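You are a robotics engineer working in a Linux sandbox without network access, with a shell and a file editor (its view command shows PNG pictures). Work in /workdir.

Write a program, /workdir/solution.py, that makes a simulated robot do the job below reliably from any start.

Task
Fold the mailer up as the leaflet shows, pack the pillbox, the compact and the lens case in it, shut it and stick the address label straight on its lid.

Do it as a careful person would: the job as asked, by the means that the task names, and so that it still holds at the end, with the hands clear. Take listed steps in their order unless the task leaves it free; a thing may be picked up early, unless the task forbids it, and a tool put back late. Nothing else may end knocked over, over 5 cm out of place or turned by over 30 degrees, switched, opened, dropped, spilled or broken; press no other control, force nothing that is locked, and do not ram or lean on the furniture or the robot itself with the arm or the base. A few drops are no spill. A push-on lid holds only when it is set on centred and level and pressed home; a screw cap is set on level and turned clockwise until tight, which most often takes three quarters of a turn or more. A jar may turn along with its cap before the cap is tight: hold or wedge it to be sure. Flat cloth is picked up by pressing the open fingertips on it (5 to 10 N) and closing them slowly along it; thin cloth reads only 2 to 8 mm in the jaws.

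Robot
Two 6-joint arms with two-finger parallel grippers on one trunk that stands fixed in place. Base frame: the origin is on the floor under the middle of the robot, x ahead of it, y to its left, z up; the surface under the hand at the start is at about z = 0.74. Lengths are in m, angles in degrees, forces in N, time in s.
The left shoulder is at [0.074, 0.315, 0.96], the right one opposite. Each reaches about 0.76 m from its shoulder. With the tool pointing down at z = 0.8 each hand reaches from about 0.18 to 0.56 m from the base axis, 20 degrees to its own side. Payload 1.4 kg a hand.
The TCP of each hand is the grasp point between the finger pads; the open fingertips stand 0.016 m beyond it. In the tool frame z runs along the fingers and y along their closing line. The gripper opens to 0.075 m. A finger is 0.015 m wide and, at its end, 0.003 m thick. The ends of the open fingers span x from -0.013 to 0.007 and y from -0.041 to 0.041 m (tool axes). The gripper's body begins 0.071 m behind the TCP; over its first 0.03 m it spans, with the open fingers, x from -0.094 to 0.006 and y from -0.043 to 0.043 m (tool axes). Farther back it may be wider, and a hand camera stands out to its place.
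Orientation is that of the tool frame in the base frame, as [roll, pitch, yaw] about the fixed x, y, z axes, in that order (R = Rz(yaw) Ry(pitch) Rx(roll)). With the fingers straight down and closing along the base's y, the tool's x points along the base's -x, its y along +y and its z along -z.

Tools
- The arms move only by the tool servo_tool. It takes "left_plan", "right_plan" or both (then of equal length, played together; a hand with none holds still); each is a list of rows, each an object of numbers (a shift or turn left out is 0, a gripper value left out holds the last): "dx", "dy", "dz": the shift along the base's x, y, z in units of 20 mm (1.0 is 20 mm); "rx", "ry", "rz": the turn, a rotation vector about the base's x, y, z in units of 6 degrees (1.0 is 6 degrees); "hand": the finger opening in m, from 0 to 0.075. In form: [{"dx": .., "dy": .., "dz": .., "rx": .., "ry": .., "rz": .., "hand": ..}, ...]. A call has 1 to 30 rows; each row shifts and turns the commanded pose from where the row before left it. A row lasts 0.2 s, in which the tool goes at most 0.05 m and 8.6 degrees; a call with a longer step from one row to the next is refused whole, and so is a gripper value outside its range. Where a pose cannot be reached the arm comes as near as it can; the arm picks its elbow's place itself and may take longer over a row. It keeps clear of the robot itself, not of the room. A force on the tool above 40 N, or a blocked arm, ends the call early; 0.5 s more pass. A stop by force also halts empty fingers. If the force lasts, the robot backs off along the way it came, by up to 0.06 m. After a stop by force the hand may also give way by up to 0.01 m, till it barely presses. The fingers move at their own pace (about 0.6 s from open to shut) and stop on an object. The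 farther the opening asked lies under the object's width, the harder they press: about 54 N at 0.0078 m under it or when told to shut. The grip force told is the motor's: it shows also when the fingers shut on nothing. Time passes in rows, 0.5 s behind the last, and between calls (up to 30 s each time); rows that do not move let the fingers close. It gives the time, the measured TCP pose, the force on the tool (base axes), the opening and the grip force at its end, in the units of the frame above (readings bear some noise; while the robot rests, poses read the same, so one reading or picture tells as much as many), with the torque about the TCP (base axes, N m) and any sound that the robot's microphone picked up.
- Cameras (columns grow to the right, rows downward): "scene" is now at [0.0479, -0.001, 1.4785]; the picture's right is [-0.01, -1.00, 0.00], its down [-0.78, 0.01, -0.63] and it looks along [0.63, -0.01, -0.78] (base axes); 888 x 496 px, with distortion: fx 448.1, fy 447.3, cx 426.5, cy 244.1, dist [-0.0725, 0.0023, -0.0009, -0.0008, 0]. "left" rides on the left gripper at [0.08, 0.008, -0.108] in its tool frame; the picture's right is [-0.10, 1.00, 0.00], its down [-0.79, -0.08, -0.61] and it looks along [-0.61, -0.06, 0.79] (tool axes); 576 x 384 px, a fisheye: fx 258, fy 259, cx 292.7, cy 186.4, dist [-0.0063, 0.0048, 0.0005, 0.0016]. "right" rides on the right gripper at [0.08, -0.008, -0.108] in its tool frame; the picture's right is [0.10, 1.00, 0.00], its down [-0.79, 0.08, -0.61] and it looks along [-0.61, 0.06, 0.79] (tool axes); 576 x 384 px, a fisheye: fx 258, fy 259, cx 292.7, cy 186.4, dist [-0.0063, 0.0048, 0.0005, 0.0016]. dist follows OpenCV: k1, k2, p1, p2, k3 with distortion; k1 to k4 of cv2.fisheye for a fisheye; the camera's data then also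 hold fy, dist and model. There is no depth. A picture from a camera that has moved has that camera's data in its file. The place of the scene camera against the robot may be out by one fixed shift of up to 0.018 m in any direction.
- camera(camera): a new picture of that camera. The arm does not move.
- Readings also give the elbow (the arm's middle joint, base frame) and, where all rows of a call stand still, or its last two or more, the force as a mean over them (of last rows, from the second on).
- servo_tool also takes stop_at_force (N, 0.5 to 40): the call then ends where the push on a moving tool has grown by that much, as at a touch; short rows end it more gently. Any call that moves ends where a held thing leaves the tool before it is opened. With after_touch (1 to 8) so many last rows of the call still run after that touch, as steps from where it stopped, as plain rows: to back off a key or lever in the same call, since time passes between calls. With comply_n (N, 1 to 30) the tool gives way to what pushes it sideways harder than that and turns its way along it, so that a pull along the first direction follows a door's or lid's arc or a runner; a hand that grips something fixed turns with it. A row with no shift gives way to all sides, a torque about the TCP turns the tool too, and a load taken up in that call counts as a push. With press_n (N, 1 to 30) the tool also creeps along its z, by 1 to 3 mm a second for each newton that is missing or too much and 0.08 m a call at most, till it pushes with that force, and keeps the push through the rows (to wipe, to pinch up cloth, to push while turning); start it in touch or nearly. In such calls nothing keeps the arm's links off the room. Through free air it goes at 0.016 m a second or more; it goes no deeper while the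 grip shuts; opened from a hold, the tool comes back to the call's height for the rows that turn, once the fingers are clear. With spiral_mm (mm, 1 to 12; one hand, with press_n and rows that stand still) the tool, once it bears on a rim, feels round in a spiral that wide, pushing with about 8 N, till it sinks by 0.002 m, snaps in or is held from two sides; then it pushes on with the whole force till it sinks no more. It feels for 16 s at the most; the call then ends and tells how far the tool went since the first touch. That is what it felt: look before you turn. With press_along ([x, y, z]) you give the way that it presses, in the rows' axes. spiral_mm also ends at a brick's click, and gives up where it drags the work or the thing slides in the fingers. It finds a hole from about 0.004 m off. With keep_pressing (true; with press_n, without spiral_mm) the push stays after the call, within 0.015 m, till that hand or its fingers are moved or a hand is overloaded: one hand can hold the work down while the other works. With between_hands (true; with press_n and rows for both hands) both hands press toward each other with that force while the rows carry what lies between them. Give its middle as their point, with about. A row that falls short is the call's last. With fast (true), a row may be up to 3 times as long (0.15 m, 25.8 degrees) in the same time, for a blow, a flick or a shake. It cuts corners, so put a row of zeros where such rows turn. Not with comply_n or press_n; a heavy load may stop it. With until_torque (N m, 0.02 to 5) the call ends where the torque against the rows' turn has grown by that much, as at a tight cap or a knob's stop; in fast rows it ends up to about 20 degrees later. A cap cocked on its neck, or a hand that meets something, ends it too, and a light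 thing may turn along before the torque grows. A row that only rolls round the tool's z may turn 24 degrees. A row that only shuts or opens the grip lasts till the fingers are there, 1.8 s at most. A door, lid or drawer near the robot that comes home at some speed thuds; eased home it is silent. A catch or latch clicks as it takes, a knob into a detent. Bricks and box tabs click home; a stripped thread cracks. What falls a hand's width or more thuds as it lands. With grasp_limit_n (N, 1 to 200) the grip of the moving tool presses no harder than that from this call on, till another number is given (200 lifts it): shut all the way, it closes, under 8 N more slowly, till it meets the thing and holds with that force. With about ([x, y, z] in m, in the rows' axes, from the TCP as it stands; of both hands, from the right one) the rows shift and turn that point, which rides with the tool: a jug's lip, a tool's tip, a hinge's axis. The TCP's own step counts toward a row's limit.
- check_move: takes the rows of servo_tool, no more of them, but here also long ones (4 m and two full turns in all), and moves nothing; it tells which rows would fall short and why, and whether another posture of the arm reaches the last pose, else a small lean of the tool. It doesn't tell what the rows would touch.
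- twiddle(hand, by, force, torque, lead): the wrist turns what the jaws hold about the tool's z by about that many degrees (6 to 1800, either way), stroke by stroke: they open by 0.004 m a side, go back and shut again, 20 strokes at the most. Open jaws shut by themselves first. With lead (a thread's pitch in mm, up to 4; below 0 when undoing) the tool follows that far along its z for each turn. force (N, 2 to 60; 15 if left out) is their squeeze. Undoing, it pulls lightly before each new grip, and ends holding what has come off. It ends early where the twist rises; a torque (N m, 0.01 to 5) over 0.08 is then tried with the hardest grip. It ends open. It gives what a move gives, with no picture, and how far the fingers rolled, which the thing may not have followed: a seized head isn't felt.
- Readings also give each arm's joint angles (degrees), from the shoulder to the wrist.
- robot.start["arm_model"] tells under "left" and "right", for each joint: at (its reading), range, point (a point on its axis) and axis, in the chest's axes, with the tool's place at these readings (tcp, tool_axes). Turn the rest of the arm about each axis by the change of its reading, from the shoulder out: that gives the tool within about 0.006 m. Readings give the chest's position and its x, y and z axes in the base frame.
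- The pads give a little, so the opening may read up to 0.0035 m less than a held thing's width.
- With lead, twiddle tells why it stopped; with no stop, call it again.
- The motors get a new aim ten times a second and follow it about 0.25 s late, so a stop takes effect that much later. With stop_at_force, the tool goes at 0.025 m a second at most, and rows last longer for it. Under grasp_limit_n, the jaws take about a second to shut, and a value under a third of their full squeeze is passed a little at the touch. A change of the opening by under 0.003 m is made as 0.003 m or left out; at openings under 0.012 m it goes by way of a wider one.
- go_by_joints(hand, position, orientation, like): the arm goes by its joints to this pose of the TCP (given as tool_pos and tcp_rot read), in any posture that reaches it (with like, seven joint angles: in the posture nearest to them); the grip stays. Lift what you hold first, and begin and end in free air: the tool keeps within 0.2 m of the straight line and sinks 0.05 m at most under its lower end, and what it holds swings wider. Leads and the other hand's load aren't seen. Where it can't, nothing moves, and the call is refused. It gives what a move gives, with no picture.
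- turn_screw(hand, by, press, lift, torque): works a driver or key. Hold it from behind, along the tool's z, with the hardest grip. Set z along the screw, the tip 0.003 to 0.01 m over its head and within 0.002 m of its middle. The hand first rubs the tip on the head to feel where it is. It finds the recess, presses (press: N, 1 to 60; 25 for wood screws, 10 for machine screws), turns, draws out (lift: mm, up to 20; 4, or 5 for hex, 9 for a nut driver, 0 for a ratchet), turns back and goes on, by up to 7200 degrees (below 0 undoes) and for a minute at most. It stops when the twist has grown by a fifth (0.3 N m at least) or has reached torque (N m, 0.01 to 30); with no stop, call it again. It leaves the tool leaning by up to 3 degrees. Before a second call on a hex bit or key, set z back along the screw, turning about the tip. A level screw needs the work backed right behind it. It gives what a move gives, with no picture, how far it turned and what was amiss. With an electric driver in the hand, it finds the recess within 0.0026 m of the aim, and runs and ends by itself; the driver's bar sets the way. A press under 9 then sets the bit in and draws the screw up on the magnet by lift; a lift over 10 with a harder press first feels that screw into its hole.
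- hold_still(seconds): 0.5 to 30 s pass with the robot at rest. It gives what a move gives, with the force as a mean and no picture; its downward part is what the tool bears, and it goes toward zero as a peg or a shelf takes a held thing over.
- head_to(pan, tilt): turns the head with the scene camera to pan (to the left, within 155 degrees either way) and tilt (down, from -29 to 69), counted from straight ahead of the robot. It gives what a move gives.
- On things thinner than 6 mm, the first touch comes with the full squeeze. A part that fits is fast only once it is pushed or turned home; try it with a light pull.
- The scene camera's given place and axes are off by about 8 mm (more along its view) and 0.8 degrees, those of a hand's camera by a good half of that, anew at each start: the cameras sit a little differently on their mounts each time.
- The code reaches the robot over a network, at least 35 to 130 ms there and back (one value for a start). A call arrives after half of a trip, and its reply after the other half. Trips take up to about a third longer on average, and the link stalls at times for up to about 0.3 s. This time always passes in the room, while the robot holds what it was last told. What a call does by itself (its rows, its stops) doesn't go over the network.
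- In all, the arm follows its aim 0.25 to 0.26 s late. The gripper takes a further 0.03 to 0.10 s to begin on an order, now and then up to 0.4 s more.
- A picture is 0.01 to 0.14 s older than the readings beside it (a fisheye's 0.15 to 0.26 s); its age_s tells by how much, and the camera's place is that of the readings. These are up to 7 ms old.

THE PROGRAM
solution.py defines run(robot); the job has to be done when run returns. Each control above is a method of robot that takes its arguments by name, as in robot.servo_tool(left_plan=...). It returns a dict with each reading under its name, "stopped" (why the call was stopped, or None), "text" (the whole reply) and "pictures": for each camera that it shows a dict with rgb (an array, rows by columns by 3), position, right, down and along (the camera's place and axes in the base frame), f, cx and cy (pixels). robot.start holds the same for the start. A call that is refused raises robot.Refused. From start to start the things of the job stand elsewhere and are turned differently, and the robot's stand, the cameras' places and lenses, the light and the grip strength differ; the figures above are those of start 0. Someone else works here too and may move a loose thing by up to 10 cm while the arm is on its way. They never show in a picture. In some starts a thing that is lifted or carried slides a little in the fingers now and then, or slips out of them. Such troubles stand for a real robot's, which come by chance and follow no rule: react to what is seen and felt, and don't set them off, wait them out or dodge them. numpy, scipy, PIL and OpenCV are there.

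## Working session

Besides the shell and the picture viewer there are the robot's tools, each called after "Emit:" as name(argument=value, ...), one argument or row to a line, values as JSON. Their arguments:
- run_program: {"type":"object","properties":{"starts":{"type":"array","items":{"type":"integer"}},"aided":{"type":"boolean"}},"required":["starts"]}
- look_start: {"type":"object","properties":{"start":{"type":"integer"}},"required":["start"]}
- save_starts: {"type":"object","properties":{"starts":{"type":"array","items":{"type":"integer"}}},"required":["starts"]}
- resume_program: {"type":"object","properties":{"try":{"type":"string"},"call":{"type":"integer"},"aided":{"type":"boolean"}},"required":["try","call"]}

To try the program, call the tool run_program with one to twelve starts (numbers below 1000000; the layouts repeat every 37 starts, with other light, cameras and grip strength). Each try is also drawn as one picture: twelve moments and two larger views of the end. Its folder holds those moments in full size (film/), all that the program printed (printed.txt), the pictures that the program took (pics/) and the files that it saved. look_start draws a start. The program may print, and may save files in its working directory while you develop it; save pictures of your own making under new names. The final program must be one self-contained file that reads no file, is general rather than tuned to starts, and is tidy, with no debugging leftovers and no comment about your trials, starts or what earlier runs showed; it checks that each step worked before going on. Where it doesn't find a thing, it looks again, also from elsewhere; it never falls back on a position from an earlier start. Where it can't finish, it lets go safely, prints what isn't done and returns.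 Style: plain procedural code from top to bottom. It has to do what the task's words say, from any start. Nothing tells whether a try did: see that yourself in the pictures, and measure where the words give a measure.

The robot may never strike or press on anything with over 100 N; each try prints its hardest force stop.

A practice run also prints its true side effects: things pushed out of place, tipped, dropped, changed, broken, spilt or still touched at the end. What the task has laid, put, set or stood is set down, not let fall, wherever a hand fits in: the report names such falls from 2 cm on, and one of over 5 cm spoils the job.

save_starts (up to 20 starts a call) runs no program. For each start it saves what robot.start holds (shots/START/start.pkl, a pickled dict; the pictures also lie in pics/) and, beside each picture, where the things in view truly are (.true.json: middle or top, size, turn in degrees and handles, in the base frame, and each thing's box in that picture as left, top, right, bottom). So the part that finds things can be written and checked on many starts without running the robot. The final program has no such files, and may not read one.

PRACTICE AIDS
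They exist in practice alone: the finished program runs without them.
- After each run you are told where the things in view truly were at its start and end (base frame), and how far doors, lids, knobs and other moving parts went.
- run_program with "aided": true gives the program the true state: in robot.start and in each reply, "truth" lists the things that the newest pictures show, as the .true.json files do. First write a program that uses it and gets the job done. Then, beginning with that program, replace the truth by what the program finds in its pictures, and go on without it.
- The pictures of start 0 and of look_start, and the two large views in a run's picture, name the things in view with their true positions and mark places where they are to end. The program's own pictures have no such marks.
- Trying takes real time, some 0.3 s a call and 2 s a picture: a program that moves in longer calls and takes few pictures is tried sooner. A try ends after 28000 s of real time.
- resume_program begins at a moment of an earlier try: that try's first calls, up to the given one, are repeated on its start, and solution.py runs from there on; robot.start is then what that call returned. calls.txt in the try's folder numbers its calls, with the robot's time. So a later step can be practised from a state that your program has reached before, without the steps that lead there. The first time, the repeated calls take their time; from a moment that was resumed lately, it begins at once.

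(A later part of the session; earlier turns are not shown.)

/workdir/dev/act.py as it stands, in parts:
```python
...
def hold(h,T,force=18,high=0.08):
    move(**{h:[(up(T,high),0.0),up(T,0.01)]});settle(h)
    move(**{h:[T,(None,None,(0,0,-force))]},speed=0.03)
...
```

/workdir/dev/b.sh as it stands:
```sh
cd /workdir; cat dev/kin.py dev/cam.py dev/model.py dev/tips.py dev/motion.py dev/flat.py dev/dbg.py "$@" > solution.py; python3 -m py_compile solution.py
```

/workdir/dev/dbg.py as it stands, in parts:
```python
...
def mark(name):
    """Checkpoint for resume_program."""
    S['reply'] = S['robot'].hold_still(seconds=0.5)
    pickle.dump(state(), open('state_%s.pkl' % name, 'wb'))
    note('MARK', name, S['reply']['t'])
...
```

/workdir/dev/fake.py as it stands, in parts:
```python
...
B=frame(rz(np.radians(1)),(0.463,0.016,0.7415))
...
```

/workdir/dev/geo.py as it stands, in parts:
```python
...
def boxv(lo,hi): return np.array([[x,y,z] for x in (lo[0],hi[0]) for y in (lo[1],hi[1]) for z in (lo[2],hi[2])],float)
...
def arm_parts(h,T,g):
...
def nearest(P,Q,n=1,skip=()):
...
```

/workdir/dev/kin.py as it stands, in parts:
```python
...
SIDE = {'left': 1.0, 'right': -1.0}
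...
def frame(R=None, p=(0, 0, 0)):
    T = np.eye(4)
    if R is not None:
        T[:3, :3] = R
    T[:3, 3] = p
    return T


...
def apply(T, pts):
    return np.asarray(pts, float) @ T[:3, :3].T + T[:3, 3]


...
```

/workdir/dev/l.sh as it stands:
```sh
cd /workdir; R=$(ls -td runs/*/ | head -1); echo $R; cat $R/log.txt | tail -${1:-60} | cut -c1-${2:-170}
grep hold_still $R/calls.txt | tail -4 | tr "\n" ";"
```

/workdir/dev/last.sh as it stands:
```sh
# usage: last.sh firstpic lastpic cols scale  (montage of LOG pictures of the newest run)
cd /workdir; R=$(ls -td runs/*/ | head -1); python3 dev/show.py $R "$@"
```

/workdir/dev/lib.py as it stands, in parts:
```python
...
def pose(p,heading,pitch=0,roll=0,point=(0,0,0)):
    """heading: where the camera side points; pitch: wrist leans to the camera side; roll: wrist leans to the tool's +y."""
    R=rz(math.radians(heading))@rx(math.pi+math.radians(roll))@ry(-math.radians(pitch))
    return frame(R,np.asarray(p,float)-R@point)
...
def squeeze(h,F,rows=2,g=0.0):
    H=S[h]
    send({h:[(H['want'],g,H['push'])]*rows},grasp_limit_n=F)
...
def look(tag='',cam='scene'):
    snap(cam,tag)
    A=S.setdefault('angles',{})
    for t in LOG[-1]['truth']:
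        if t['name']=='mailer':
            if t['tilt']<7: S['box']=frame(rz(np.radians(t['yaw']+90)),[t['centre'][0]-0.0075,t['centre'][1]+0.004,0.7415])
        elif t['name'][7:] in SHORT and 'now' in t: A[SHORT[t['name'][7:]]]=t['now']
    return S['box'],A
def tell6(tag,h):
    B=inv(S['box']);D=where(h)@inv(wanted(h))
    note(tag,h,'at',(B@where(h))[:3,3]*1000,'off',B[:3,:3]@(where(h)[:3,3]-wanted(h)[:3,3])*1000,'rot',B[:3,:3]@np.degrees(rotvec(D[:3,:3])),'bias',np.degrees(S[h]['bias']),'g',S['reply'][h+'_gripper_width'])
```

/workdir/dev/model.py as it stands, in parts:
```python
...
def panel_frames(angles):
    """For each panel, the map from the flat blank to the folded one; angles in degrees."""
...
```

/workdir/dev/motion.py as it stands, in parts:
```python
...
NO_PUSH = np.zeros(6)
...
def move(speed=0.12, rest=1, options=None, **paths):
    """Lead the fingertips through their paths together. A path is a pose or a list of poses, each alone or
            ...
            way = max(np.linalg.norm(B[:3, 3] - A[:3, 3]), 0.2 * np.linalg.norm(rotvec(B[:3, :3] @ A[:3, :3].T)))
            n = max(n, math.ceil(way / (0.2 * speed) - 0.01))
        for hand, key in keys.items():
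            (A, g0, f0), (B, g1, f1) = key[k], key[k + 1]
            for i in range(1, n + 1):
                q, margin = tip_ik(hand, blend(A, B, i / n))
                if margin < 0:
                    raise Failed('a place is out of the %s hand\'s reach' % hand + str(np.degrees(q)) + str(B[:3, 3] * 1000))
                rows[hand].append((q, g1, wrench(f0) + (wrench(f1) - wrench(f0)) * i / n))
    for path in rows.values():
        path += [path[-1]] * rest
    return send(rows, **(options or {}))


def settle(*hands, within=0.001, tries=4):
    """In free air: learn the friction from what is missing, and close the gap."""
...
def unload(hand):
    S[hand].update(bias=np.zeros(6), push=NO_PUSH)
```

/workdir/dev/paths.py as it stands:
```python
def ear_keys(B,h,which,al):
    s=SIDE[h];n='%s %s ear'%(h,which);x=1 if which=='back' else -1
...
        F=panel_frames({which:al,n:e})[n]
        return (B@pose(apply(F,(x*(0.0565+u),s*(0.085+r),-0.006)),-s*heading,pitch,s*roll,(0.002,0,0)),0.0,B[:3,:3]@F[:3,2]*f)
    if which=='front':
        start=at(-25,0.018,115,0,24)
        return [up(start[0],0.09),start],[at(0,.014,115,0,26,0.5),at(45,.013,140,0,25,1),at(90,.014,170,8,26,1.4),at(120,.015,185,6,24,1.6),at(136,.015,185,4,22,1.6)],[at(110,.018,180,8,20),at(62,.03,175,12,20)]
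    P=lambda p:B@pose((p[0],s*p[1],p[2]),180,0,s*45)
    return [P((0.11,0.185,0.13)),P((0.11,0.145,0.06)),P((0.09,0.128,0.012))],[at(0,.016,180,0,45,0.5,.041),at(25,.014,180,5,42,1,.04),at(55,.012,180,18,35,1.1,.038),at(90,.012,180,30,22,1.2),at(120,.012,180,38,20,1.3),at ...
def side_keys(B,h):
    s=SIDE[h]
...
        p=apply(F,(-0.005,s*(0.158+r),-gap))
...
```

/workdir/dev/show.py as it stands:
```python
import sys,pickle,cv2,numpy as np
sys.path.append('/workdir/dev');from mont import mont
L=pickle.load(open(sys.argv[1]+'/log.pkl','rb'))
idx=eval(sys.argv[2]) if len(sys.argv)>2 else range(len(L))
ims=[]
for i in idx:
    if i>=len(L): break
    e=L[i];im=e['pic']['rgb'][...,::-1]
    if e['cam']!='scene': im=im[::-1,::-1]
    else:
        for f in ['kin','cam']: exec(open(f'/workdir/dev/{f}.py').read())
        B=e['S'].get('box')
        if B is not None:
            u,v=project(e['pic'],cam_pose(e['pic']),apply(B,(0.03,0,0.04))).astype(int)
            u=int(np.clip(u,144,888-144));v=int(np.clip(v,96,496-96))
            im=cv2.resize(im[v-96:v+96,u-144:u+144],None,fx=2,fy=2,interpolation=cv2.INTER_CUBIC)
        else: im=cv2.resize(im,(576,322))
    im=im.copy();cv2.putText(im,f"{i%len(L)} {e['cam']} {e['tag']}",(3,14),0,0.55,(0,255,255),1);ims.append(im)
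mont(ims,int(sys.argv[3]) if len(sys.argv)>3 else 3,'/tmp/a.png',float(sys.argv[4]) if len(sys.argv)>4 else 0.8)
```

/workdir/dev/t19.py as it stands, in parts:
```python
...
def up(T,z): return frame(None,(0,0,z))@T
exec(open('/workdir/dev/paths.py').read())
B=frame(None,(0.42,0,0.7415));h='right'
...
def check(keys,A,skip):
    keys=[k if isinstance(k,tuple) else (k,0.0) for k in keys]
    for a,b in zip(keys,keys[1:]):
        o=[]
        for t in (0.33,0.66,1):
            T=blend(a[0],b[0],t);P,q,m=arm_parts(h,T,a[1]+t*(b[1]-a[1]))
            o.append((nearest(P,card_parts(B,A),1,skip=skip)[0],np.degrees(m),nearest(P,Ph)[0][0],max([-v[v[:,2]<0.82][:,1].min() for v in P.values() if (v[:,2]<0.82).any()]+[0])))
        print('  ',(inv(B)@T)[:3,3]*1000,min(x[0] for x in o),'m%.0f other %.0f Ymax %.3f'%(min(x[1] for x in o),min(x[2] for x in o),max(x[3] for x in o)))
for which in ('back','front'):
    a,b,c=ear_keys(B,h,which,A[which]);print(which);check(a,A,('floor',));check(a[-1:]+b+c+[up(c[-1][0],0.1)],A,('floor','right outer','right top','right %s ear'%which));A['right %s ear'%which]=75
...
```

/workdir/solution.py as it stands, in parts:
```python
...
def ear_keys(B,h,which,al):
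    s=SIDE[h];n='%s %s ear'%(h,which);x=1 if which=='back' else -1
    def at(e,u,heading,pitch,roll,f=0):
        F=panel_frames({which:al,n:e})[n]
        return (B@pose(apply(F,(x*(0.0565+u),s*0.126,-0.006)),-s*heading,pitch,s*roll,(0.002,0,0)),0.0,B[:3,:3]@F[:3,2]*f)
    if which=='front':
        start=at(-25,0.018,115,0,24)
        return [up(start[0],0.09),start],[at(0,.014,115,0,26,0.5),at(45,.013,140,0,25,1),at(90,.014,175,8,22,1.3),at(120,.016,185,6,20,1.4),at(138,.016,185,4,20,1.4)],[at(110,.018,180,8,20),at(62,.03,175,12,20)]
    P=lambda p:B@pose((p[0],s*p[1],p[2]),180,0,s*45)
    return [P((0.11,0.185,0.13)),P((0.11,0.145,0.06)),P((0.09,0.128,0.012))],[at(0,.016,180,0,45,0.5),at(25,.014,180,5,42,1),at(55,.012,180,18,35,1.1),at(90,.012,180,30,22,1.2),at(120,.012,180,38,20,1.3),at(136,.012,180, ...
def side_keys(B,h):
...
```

View /tmp/a.png

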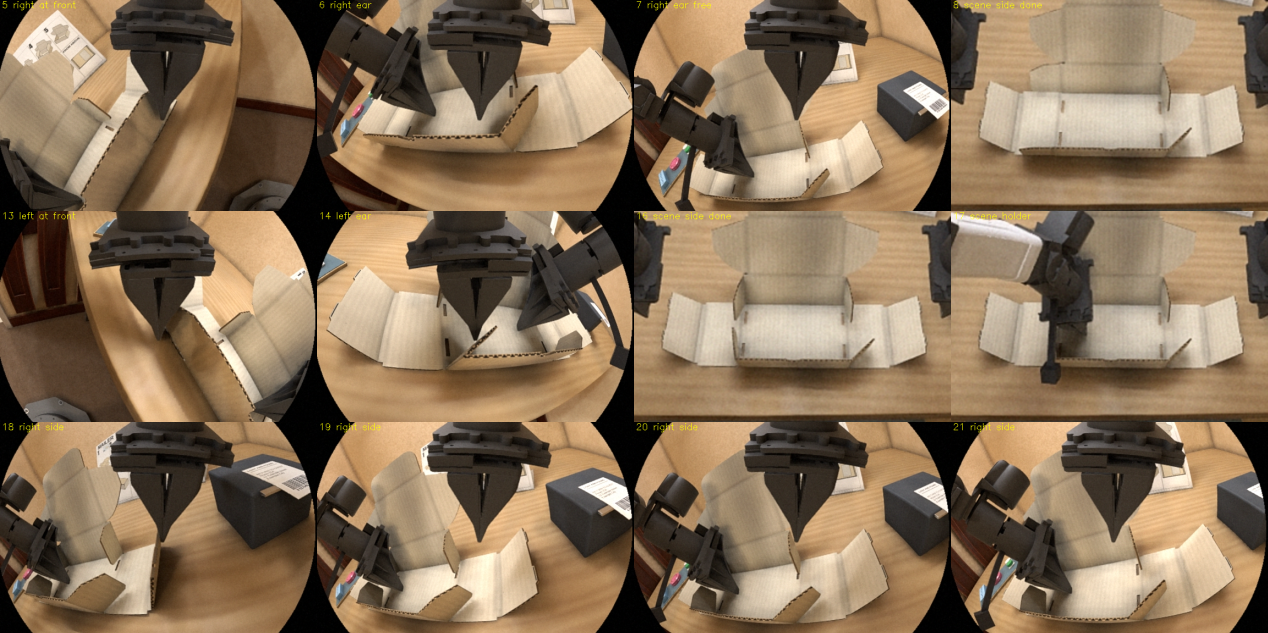

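```bash
cd /workdir && python3 - <<'EOF'
s=open('dev/paths.py').read()
s=s.replace("def at(e,u,heading,pitch,roll,f=0):","def at(e,u,heading,pitch,roll,f=0,r=0.034):").replace("s*0.126,-0.006","s*(0.085+r),-0.006")
s=s.replace("[at(0,.016,180,0,45,0.5),at(25,.014,180,5,42,1),at(55,.012,180,18,35,1.1),","[at(0,.016,180,0,45,0.5,.041),at(25,.014,180,5,42,1,.04),at(55,.012,180,18,35,1.1,.038),")
s=s.replace("at(90,.014,175,8,22,1.3),at(120,.016,185,6,20,1.4),at(138,.016,185,4,20,1.4)","at(90,.014,170,8,26,1.4),at(120,.015,185,6,24,1.6),at(136,.015,185,4,22,1.6)")
i=s.index('def side_keys')
s=s[:i]+'''def side_keys(B,h):
    s=SIDE[h]
    def at(outer,top,inner,roll,g,f,r=0.037,gap=0.003,t=0.0):
        n=h+' inner';F=panel_frames({h+' outer':outer,h+' top':top,n:inner})[n]
        p=apply(F,(-0.005,s*(0.158+r),-gap))
        return (B@pose(p,180,15,s*roll,(0.005,-s*g/2,0)),g,B[:3,:3]@F[:3,:3]@(0,s*t,f))
    out=B@pose((-0.005,s*0.218,0.026),180,15,s*20,(0.005,0,0))
    return [up(out,0.09),out],[at(0,3,74,22,0,2.5,0.032,0.005),at(15,8,72,22,0,3,0.033,0.005,0.6),at(35,10,72,22,0,3,0.035,0.004,0.6),at(55,10,72,22,0,3,t=0.6),at(75,10,72,20,0,3,t=0.8),at(90,12,72,16,0,3,t=1)],\\
        [at(90,18,73,6,0.06,3,t=1),at(90,38,77,0,0.054,3,0.039,0.002,1),at(90,58,81,0,0.043,3,0.041,0.002),at(90,73,85,0,0.031,3,0.042,0.0015),at(90,83,88,0,0.02,2,0.042,0.0015),at(90,90,90,0,0.010,0,0.042,0.0015)]
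'''
open('dev/paths.py','w').write(s)
EOF
python3 - <<'EOF'
exec(open('/workdir/dev/geo.py').read())
def up(T,z): return frame(None,(0,0,z))@T
exec(open('/workdir/dev/paths.py').read())
a,b,c=side_keys(np.eye(4),'right')
for k in b+c: print(k[0][:3,3]*1000,k[1],k[2])
EOF
sh dev/b.sh dev/lib.py dev/act.py dev/paths.py dev/exp19.py
```

```text
[  -0.2 -170.5   31.6] 0 [0.  2.4 0.6]
[  -0.2 -157.9   53.5] 0 [0.  3.  0.3]
[  -0.2 -132.7   75.2] 0 [ 0.   2.9 -0.8]
[  -0.2 -102.6   86.6] 0 [ 0.   2.5 -1.8]
[ -0.2 -72.5  86.3] 0 [ 0.   1.9 -2.4]
[ -0.2 -50.5  77.9] 0 [ 0.   1.3 -2.9]
[ -0.2 -78.9  70.2] 0.06 [ 0.   0.9 -3. ]
[ -0.2 -74.7  55.2] 0.054 [ 0.  -0.4 -3.1]
[ -0.2 -75.4  38.5] 0.043 [ 0.  -2.3 -2. ]
[ -0.2 -80.   28.2] 0.031 [ 0.  -2.8 -1.1]
[ -0.2 -83.3  24.2] 0.02 [ 0.  -2.  -0.3]
[ -0.2 -84.8  22.6] 0.01 [0. 0. 0.]
```

```bash
cd /workdir && sed -i 's/rows\[hand\].append((q, g1, wrench/rows[hand].append((q, g0 + (g1 - g0) * i \/ n, wrench/' dev/motion.py && sh dev/b.sh dev/lib.py dev/act.py dev/paths.py dev/exp19.py && grep -n "g0 + (g1" solution.py
```

```text
404:                rows[hand].append((q, g0 + (g1 - g0) * i / n, wrench(f0) + (wrench(f1) - wrench(f0)) * i / n))
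```

Emit:
resume_program(
  try="032_start0",
  call=222,
  aided=true,
)

```text
start 0: the program ran to its end; ended at 518 s after 111 calls; force stops 0; side effects: none; picture: runs/035_start0/film.png
truly, at the start (base frame, m): mailer middle [0.463, 0.016, 0.741], turned -89.0 degrees; pillbox middle [0.403, 0.433, 0.759], turned 62.0 degrees; mailer inside top [0.467, 0.016, 0.743], turned -89.0 degrees; compact middle [0.474, 0.395, 0.758], turned 62.0 degrees; lens case middle [0.544, 0.357, 0.758], turned 62.0 degrees; address label middle [0.436, -0.342, 0.815], turned -82.0 degrees; label feeder middle [0.474, -0.336, 0.777], turned -82.0 degrees; mailer right inner wall middle [0.466, -0.173, 0.741], turned to 0.0 degrees (shut 90.0, open 0.0); mailer right wall top middle [0.465, -0.139, 0.741], turned to 0.0 degrees (shut 90.0, open 0.0); mailer right front ear middle [0.378, -0.095, 0.741], turned to -0.0 degrees (shut 90.0, open 0.0); lost property board middle [0.478, 0.392, 0.745], turned 62.0 degrees; mailer right outer wall middle [0.465, -0.104, 0.741], turned to -0.0 degrees (shut 90.0, open 0.0)
truly, at the end (base frame, m): mailer middle [0.426, -0.004, 0.741], turned -91.0 degrees; pillbox middle [0.403, 0.433, 0.759], turned 62.0 degrees; mailer inside top [0.43, -0.004, 0.743], turned -91.0 degrees; compact middle [0.474, 0.395, 0.758], turned 62.0 degrees; lens case middle [0.544, 0.357, 0.758], turned 62.0 degrees; address label middle [0.436, -0.342, 0.815], turned -82.0 degrees; label feeder middle [0.474, -0.336, 0.777], turned -82.0 degrees; lost property board middle [0.478, 0.392, 0.745], turned 62.0 degrees; mailer left inner wall middle [0.429, 0.176, 0.764], turned to 43.4 degrees (shut 90.0, open 0.0);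 mailer right inner wall middle [0.423, -0.137, 0.802], turned to 91.5 degrees (shut 90.0, open 0.0); mailer left wall top middle [0.428, 0.151, 0.742], turned to 1.3 degrees (shut 90.0, open 0.0); mailer right front ear middle [0.382, -0.096, 0.777], turned to 72.3 degrees (shut 90.0, open 0.0); mailer left front ear middle [0.385, 0.088, 0.777], turned to 76.6 degrees (shut 90.0, open 0.0); mailer right outer wall middle [0.424, -0.12, 0.757], turned to 28.9 degrees (shut 90.0, open 0.0); mailer left outer wall middle [0.428, 0.116, 0.742], turned to 0.6 degrees (shut 90.0, open 0.0); mailer right lid wing middle [0.511, -0.105, 0.856], turned to 1.2 degrees (shut 90.0, open 0.0)
truly, parts that move: mailer right inner wall turns from 90 (shut) to 0 (open) degrees: 0 at the start, 0 to 154.8 on the way, 91.5 at the end; mailer right wall top turns from 90 (shut) to 0 (open) degrees: 0 at the start, 0 to 9.9 on the way, 1.4 at the end; mailer right front ear turns from 90 (shut) to 0 (open) degrees: -0 at the start, -0.6 to 130.6 on the way, 72.3 at the end; mailer right outer wall turns from 90 (shut) to 0 (open) degrees: -0 at the start, -0 to 89.9 on the way, 28.9 at the end; mailer left inner wall turns from 90 (shut) to 0 (open) degrees: 43.5 at the start, 43.4 to 43.5 on the way, 43.4 at the end; mailer left front ear turns from 90 (shut) to 0 (open) degrees: -0.6 at the start, -0.6 to 135.7 on the way, 76.6 at the end; mailer left wall top turns from 90 (shut) to 0 (open) degrees: 1.3 at the start, 1.3 to 1.3 on the way, 1.3 at the end; mailer left outer wall turns from 90 (shut) to 0 (open) degrees: 0.7 at the start, 0.6 to 0.7 on the way, 0.6 at the end
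```

```bash
cd /workdir && sh dev/l.sh 62 170 | sed 's/bias.*g / g /' | grep -v '| *$'; sh dev/last.sh "[19,21,23,25,26,27,28,29,30,31,32,33]" 4 0.55
```

```text
runs/035_start0/
361   pic 0 scene  | riw=42 liw=44 ([0.424, -0.004, 0.741], -1.0, 0)
372   pic 1 scene holder | fw=81 bw=68
387 ear right at [ 40.2 -64.   14.6] off [ 3.5  1.2 -8.4] rot [-0.9  0.3  0.3]  g 0.0
389   pic 3 right ear | rbe=144 ([0.425, -0.004, 0.741], -1.0, 0)
392   pic 4 right ear free | rbe=81
406 ear right at [-20.1 -56.8  31.3] off [10.   7.8 12.2] rot [ 2.9 -1.3 -0.4]  g 0.0
409   pic 6 right ear | rfe=128 fw=78
412   pic 7 right ear free | rfe=72
433   pic 10 left at back |  ([0.425, -0.003, 0.741], -1.0, 0)
438 ear left at [38.6 62.1 22.4] off [ 1.6 -2.  -0.7] rot [-0.7 -0.1  0.2]  g 0.0
441   pic 11 left ear | lbe=139 ([0.426, -0.004, 0.741], -1.0, 0)
444   pic 12 left ear free | lbe=78
458 ear left at [-34.7  65.3  26.1] off [-3.   0.7  5. ] rot [-0.1  0.7  0.4]  g 0.0
460   pic 14 left ear | lfe=136 fw=75
463   pic 15 left ear free | lfe=77
470 MARK ears 469.5
487 side right at [   4.8 -166.1   33.7] off [5.  4.5 2.1] rot [ 0.5 -0.9  0.1]  g 0.0
487   pic 18 right side | riw=72 rwt=7 row=2
489 side right at [   4.5 -152.    54.9] off [4.7 5.9 1.4] rot [ 0.9 -1.   0.2]  g 0.0
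489   pic 19 right side | row=20
491 side right at [   4.4 -127.1   73.9] off [ 4.5  5.6 -1.4] rot [ 0.9 -0.9  0.2]  g 0.0
491   pic 20 right side | riw=75 rwt=9 row=38
493 side right at [  3.7 -98.5  85.7] off [ 3.8  4.1 -0.9] rot [ 0.4 -0.8  0.2]  g 0.0
493   pic 21 right side | row=56 rfe=76 fw=73
494 side right at [  3.3 -68.9  83.8] off [ 3.5  3.7 -2.4] rot [ 0.2 -0.7  0.1]  g 0.0
494   pic 22 right side | row=76 rfe=84 rbe=83
496 side right at [  2.5 -48.4  75.2] off [ 2.7  2.  -2.7] rot [ 0.  -0.6  0.3]  g 0.0
496   pic 23 right side | riw=77 row=90 rfe=90 rbe=90
498 side right at [  2.7 -78.8  68. ] off [ 2.9  0.1 -2.2] rot [-0.3 -0.7  0.7]  g 0.0602
498   pic 24 right side | riw=104 rfe=72 rbe=68 row=37
499 side right at [  2.8 -87.7  57.9] off [  3.  -13.    2.7] rot [-2.8 -0.5  0.3]  g 0.0545
499   pic 25 right side | riw=108 rbe=58 row=28 bw=73
501 side right at [   2.3 -104.6   40. ] off [  2.5 -29.2   1.5] rot [-6.7 -0.5 -0. ]  g 0.0428
501   pic 26 right side | riw=121 rbe=67 row=10 bw=76
502 side right at [   3.  -102.7   28.3] off [  3.2 -22.7   0.1] rot [-4.9 -0.2 -0.1]  g 0.0307
502   pic 27 right side | riw=142 row=12 rbe=79 rfe=79
504 side right at [   1.9 -102.2   24.6] off [  2.1 -18.9   0.5] rot [-4.  -0.1 -0. ]  g 0.02
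504   pic 28 right side | riw=150 rfe=81 rbe=81
505 side right at [  2.1 -92.4  24. ] off [ 2.3 -7.6  1.4] rot [-1.3  0.2  0.7]  g 0.0097
505   pic 29 right side | riw=155 row=18 rfe=85 rbe=85
506 pinched right at [  2.3 -90.3  24.2] off [ 2.4 -5.5  1.6] rot [-0.9  0.1  0.8]  g 0.002
508 MARK pinched 507.5
509   pic 32 right open | rbe=81 rfe=81 row=12 rwt=7
518   pic 33 scene end | riw=92 rwt=1 rfe=72 row=29
171 268.6 s hold_still;222 360.8 s hold_still;287 469.5 s hold_still;327 507.5 s hold_still;
```

```bash
cd /workdir && python3 - <<'EOF'
s=open('dev/paths.py').read()
i=s.index('    return [up(out,0.09),out]')
s=s[:i]+'''    return [up(out,0.09),out],[at(0,3,74,22,0,2,0.032,0.007),at(15,8,72,22,0.012,2.5,0.033,0.006,0.4),at(35,10,72,20,0.035,2.5,0.035,0.005,0.4),at(55,10,72,16,0.055,2.5,t=0.5),at(75,10,72,12,0.058,2.7,t=0.7),at(90,10,75,8,0.054,3,t=1)],\\
        [at(90,10,90,6,0.045,3,0.038,0.002,1),at(90,10,108,3,0.041,3,0.039,0.002,0.5),at(90,12,128,0,0.033,3,0.041,0.002),at(90,20,140,0,0.024,3,0.042,0.0015),at(90,45,128,0,0.014,2,0.042,0.0015)]
'''
open('dev/paths.py','w').write(s)
EOF
cat > dev/exp20.py <<'EOF'
FROM='035_start0/state_ears'
def work():
    B,A=look()
    h,o='right','left'
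    hold(o,B@pose((0.005,0.04*SIDE[o],0.002),180,15,15*SIDE[o]),15,0.11);B,A=look('holder')
    a,b,c=side_keys(B,h)
    move(**{h:[(k,0.0) for k in a]});settle(h)
    move(**{h:b},speed=0.05,rest=2);tell6('side',h);look('side',h)
    for k in c:
        move(**{h:k},speed=0.04,rest=2);tell6('side',h);look('side',h)
    unload(h)
    squeeze(h,200,3);tell6('pinched',h);look('pinched',h);look('pinched',o)
    mark('pinched')
    move(**{h:[(None,None,(0,0,-10))]},rest=3);tell6('pushed',h);look('pushed',h)
    move(**{h:[(None,None,(0,0,-20))]},rest=3);tell6('pushed',h);look('pushed',h)
    unload(h);move(**{h:[(None,0.02)]},rest=3);look('open',h)
EOF
sh dev/b.sh dev/lib.py dev/act.py dev/paths.py dev/exp20.py
```

```text
(no output)
```

Emit:
resume_program(
  try="035_start0",
  call=287,
  aided=true,
)

```text
start 0: the program ran to its end; ended at 506 s after 35 calls; force stops 0; side effects: lp box is still touched; lp box right side is still touched; lp box right inner is still touched; picture: runs/036_start0/film.png
truly, at the start (base frame, m): mailer middle [0.463, 0.016, 0.741], turned -89.0 degrees; pillbox middle [0.403, 0.433, 0.759], turned 62.0 degrees; mailer inside top [0.467, 0.016, 0.743], turned -89.0 degrees; compact middle [0.474, 0.395, 0.758], turned 62.0 degrees; lens case middle [0.544, 0.357, 0.758], turned 62.0 degrees; address label middle [0.436, -0.342, 0.815], turned -82.0 degrees; label feeder middle [0.474, -0.336, 0.777], turned -82.0 degrees; mailer right inner wall middle [0.466, -0.173, 0.741], turned to 0.0 degrees (shut 90.0, open 0.0); mailer right wall top middle [0.465, -0.139, 0.741], turned to 0.0 degrees (shut 90.0, open 0.0); mailer right front ear middle [0.378, -0.095, 0.741], turned to -0.0 degrees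 (shut 90.0, open 0.0); lost property board middle [0.478, 0.392, 0.745], turned 62.0 degrees; mailer right outer wall middle [0.465, -0.104, 0.741], turned to -0.0 degrees (shut 90.0, open 0.0)
truly, at the end (base frame, m): mailer middle [0.426, -0.004, 0.741], turned -91.0 degrees; mailer inside top [0.43, -0.004, 0.743], turned -91.0 degrees; compact middle [0.474, 0.395, 0.758], turned 62.0 degrees; lens case middle [0.544, 0.357, 0.758], turned 62.0 degrees; address label middle [0.436, -0.342, 0.815], turned -82.0 degrees; mailer right wall top middle [0.424, -0.091, 0.808], turned to 20.4 degrees (shut 90.0, open 0.0); mailer right inner wall middle [0.425, -0.068, 0.789], turned to 115.0 degrees (shut 90.0, open 0.0); mailer right outer wall middle [0.424, -0.092, 0.773], turned to 89.7 degrees (shut 90.0, open 0.0); mailer right front ear middle [0.383, -0.088, 0.778], turned to 89.8 degrees (shut 90.0, open 0.0); mailer right back ear middle [0.47, -0.09, 0.779], turned to 89.4 degrees (shut 90.0, open 0.0); mailer left front ear middle [0.385, 0.087, 0.777], turned to 76.6 degrees (shut 90.0, open 0.0); mailer left back ear middle [0.473, 0.085, 0.779], turned to 78.0 degrees (shut 90.0, open 0.0); mailer left outer wall middle [0.428, 0.116, 0.742], turned to 0.6 degrees (shut 90.0, open 0.0); mailer back wall middle [0.495, -0.005, 0.771], turned to 67.1 degrees (shut 90.0, open 0.0); mailer front wall middle [0.36, -0.003, 0.771], turned to 73.2 degrees (shut 90.0, open 0.0); mailer left wall top middle [0.428, 0.151, 0.742], turned to 1.3 degrees (shut 90.0, open 0.0)
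truly, parts that move: mailer right inner wall turns from 90 (shut) to 0 (open) degrees: 0 at the start, 0 to 119.5 on the way, 115 at the end; mailer right wall top turns from 90 (shut) to 0 (open) degrees: 0 at the start, 0 to 20.4 on the way, 20.4 at the end; mailer right front ear turns from 90 (shut) to 0 (open) degrees: -0 at the start, -0.6 to 130.6 on the way, 89.8 at the end; mailer right outer wall turns from 90 (shut) to 0 (open) degrees: -0 at the start, -0 to 90.9 on the way, 89.7 at the end; mailer left inner wall turns from 90 (shut) to 0 (open) degrees: 43.5 at the start, 43.4 to 43.5 on the way, 43.4 at the end; mailer left front ear turns from 90 (shut) to 0 (open) degrees: -0.6 at the start, -0.6 to 135.7 on the way, 76.6 at the end; mailer left wall top turns from 90 (shut) to 0 (open) degrees: 1.3 at the start, 1.3 to 1.3 on the way, 1.3 at the end; mailer left outer wall turns from 90 (shut) to 0 (open) degrees: 0.7 at the start, 0.6 to 0.7 on the way, 0.6 at the end
```

```bash
cd /workdir && sh dev/l.sh 62 170 | sed 's/bias.*g / g /' | grep -v '| *$'; sh dev/last.sh "range(2,14)" 4 0.55
```

```text
runs/036_start0/
470   pic 0 scene  | liw=43 riw=42 lfe=77 rfe=72 ([0.426, -0.004, 0.741], -1.0, 0)
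479   pic 1 scene holder | lbe=78 fw=74 bw=66 rbe=81
491 side right at [  1.2 -78.3  69.5] off [ 1.4 -1.1 -4.2] rot [-0.5 -0.   0.1]  g 0.0537
491   pic 2 right side | rwt=10 riw=78 row=91 rfe=92 rbe=92
492 side right at [  1.1 -75.2  60.1] off [ 1.2 -3.6 -4.1] rot [-0.8 -0.  -0.1]  g 0.0447
492   pic 3 right side | riw=94
494 side right at [  0.7 -79.   50.4] off [ 0.9 -7.  -3.2] rot [-1.5 -0.1 -0.1]  g 0.0408
494   pic 4 right side | riw=114 rfe=89 rbe=89
496 side right at [  1.3 -78.   48.1] off [ 1.5 -2.8  7.1] rot [-0.6  0.1  0. ]  g 0.0328
496   pic 5 right side | rwt=11 riw=119
497 side right at [  2.1 -78.9  47.9] off [ 2.3  3.  16. ] rot [ 0.2  0.2 -0.1]  g 0.0272
497   pic 6 right side | rwt=13
498 side right at [  1.9 -79.9  48. ] off [ 2.1  3.8 20.2] rot [ 1.4  0.5 -0.2]  g 0.0245
498   pic 7 right side | rwt=17
500 pinched right at [  2.  -79.2  48.2] off [ 2.2  4.5 20.4] rot [ 1.5  0.5 -0. ]  g 0.0245
501 MARK pinched 501.2
503 pushed right at [  0.6 -79.   46.8] off [ 0.7  4.7 19. ] rot [1.5 0.5 0.1]  g 0.0245
503   pic 10 right pushed | rwt=19 riw=117
504 pushed right at [ -3.6 -81.3  40. ] off [-3.4  2.4 12.2] rot [1.1 1.4 0. ]  g 0.0243
506   pic 12 right open | riw=115
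171 268.6 s hold_still;222 360.8 s hold_still;287 469.5 s hold_still;316 501.2 s hold_still;
```

View /tmp/a.png

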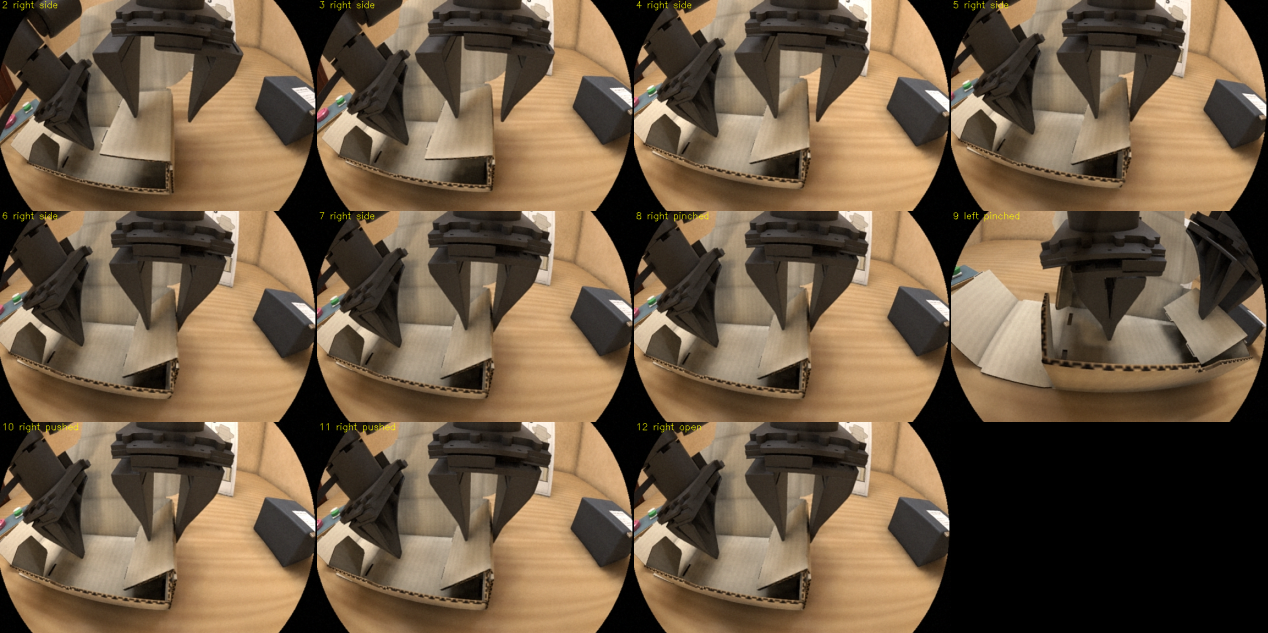

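```bash
cd /workdir && python3 - <<'EOF'
s=open('dev/paths.py').read()
s=s.replace("""        start=at(-25,0.018,115,0,24)
        return [up(start[0],0.09),start],[""","""        start=(B@pose((-0.118,s*0.116,0.014),-s*115,0,s*16),0.0,NO_PUSH)
        return [up(start[0],0.09),start],[""")
s=s.replace("p=apply(F,(-0.005,s*(0.158+r),-gap))","p=apply(F,(-0.002,s*(0.158+r),-gap))").replace("return (B@pose(p,180,15,s*roll,","return (B@pose(p,180,15+15*min(1,outer/75),s*roll,")
s=s.replace("at(90,10,108,3,0.041,3,0.039,0.002,0.5),at(90,12,128,0,0.033,3,0.041,0.002),at(90,20,140,0,0.024,3,0.042,0.0015),at(90,45,128,0,0.014,2,0.042,0.0015)]","at(90,10,108,2,0.038,3,0.039,0.002,0.5),at(90,12,128,0,0.030,3,0.041,0.002),at(90,15,142,0,0.021,3,0.042,0.0015),at(90,45,128,0,0.014,2,0.044,0.0015)]")
s+='''def prop_keys(B,h,al):
    s=SIDE[h]
    def at(a,pitch,f=0,Y=0.105,back=0.004):
        F=panel_frames({'back':a})['back']
        return (B@pose(apply(F,(0.0565+0.105,s*Y,-back)),180,pitch,s*48,(0.007,0,0)),0.0,B[:3,:3]@F[:3,2]*f)
    return [at(al,12,0,0.17,0.035),at(al,12,0,0.105,0.035)],[at(al+5,8,0.3,back=0.012),at(96,0,0.8)]
'''
open('dev/paths.py','w').write(s)
s=open('dev/t19.py').read()
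i=s.index("for which in")
s=s[:i]+'''A['right front ear']=-40;A['front']=95;A['right back ear']=80
a,b,c=ear_keys(B,h,'front',95);check(a,A,('floor',))
PLATE={'plate':boxv((-0.2,-0.5,0.86),(0.165,0.5,0.965))}
for k in a+b[:1]: print('plate',nearest({n:v for n,v in arm_parts(h,k[0] if isinstance(k,tuple) else k,0)[0].items() if n!='upper'},PLATE))
A['right front ear']=80;A['back']=67
a,b=prop_keys(B,h,67);print('prop');check([B@pose((0.005,-0.04,0.12),180,15,-15),B@pose((0.02,-0.19,0.14),180,15,-35)]+a+b,A,())
A['back']=95
a,b,c=side_keys(B,h);print('side');check(b[-1:]+c,A,('right inner','right outer','right top','right front ear','right back ear','floor'))
'''
open('dev/t19.py','w').write(s)
EOF
python3 dev/t19.py
```

```text
holder [(10.4, 'f+3', 'left back ear'), (11.5, 'f+4', 'left front ear')]
   [-118. -116.   14.] (17.8, 'f+1', 'right front ear') m23 other 93 Ymax 0.178
plate [(45.9, 'cam', 'plate')]
plate [(44.6, 'cam', 'plate')]
plate [(69.4, 'j4', 'plate')]
prop
   [  20. -190.  140.] (62.7, 'f-0', 'right back ear') m53 other 103 Ymax 0.000
   [ 136.6 -171.1   84. ] (42.3, 'f+0', 'right wing') m40 other 197 Ymax 0.000
   [ 136.6 -106.1   84. ] (1.8, 'f+3', 'right wing') m42 other 141 Ymax 0.000
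   [ 107.3 -105.7   96.8] (0.0, 'f+0', 'right wing') m42 other 129 Ymax 0.000
   [  56.5 -105.   104.8] (0.0, 'f+0', 'right wing') m41 other 123 Ymax 0.000
side
   [  2.3 -71.7  65.4] (0.0, 'f+3', 'tuck') m60 other 52 Ymax 0.110
   [  2.3 -70.5  55.2] (0.0, 'f+3', 'lid') m62 other 39 Ymax 0.102
   [  2.3 -73.7  42.2] (0.0, 'f+3', 'lid') m63 other 36 Ymax 0.104
   [  2.3 -79.   34.2] (0.0, 'f+3', 'lid') m62 other 37 Ymax 0.104
   [  2.3 -83.4  27. ] (0.0, 'f+3', 'lid') m61 other 42 Ymax 0.111
```

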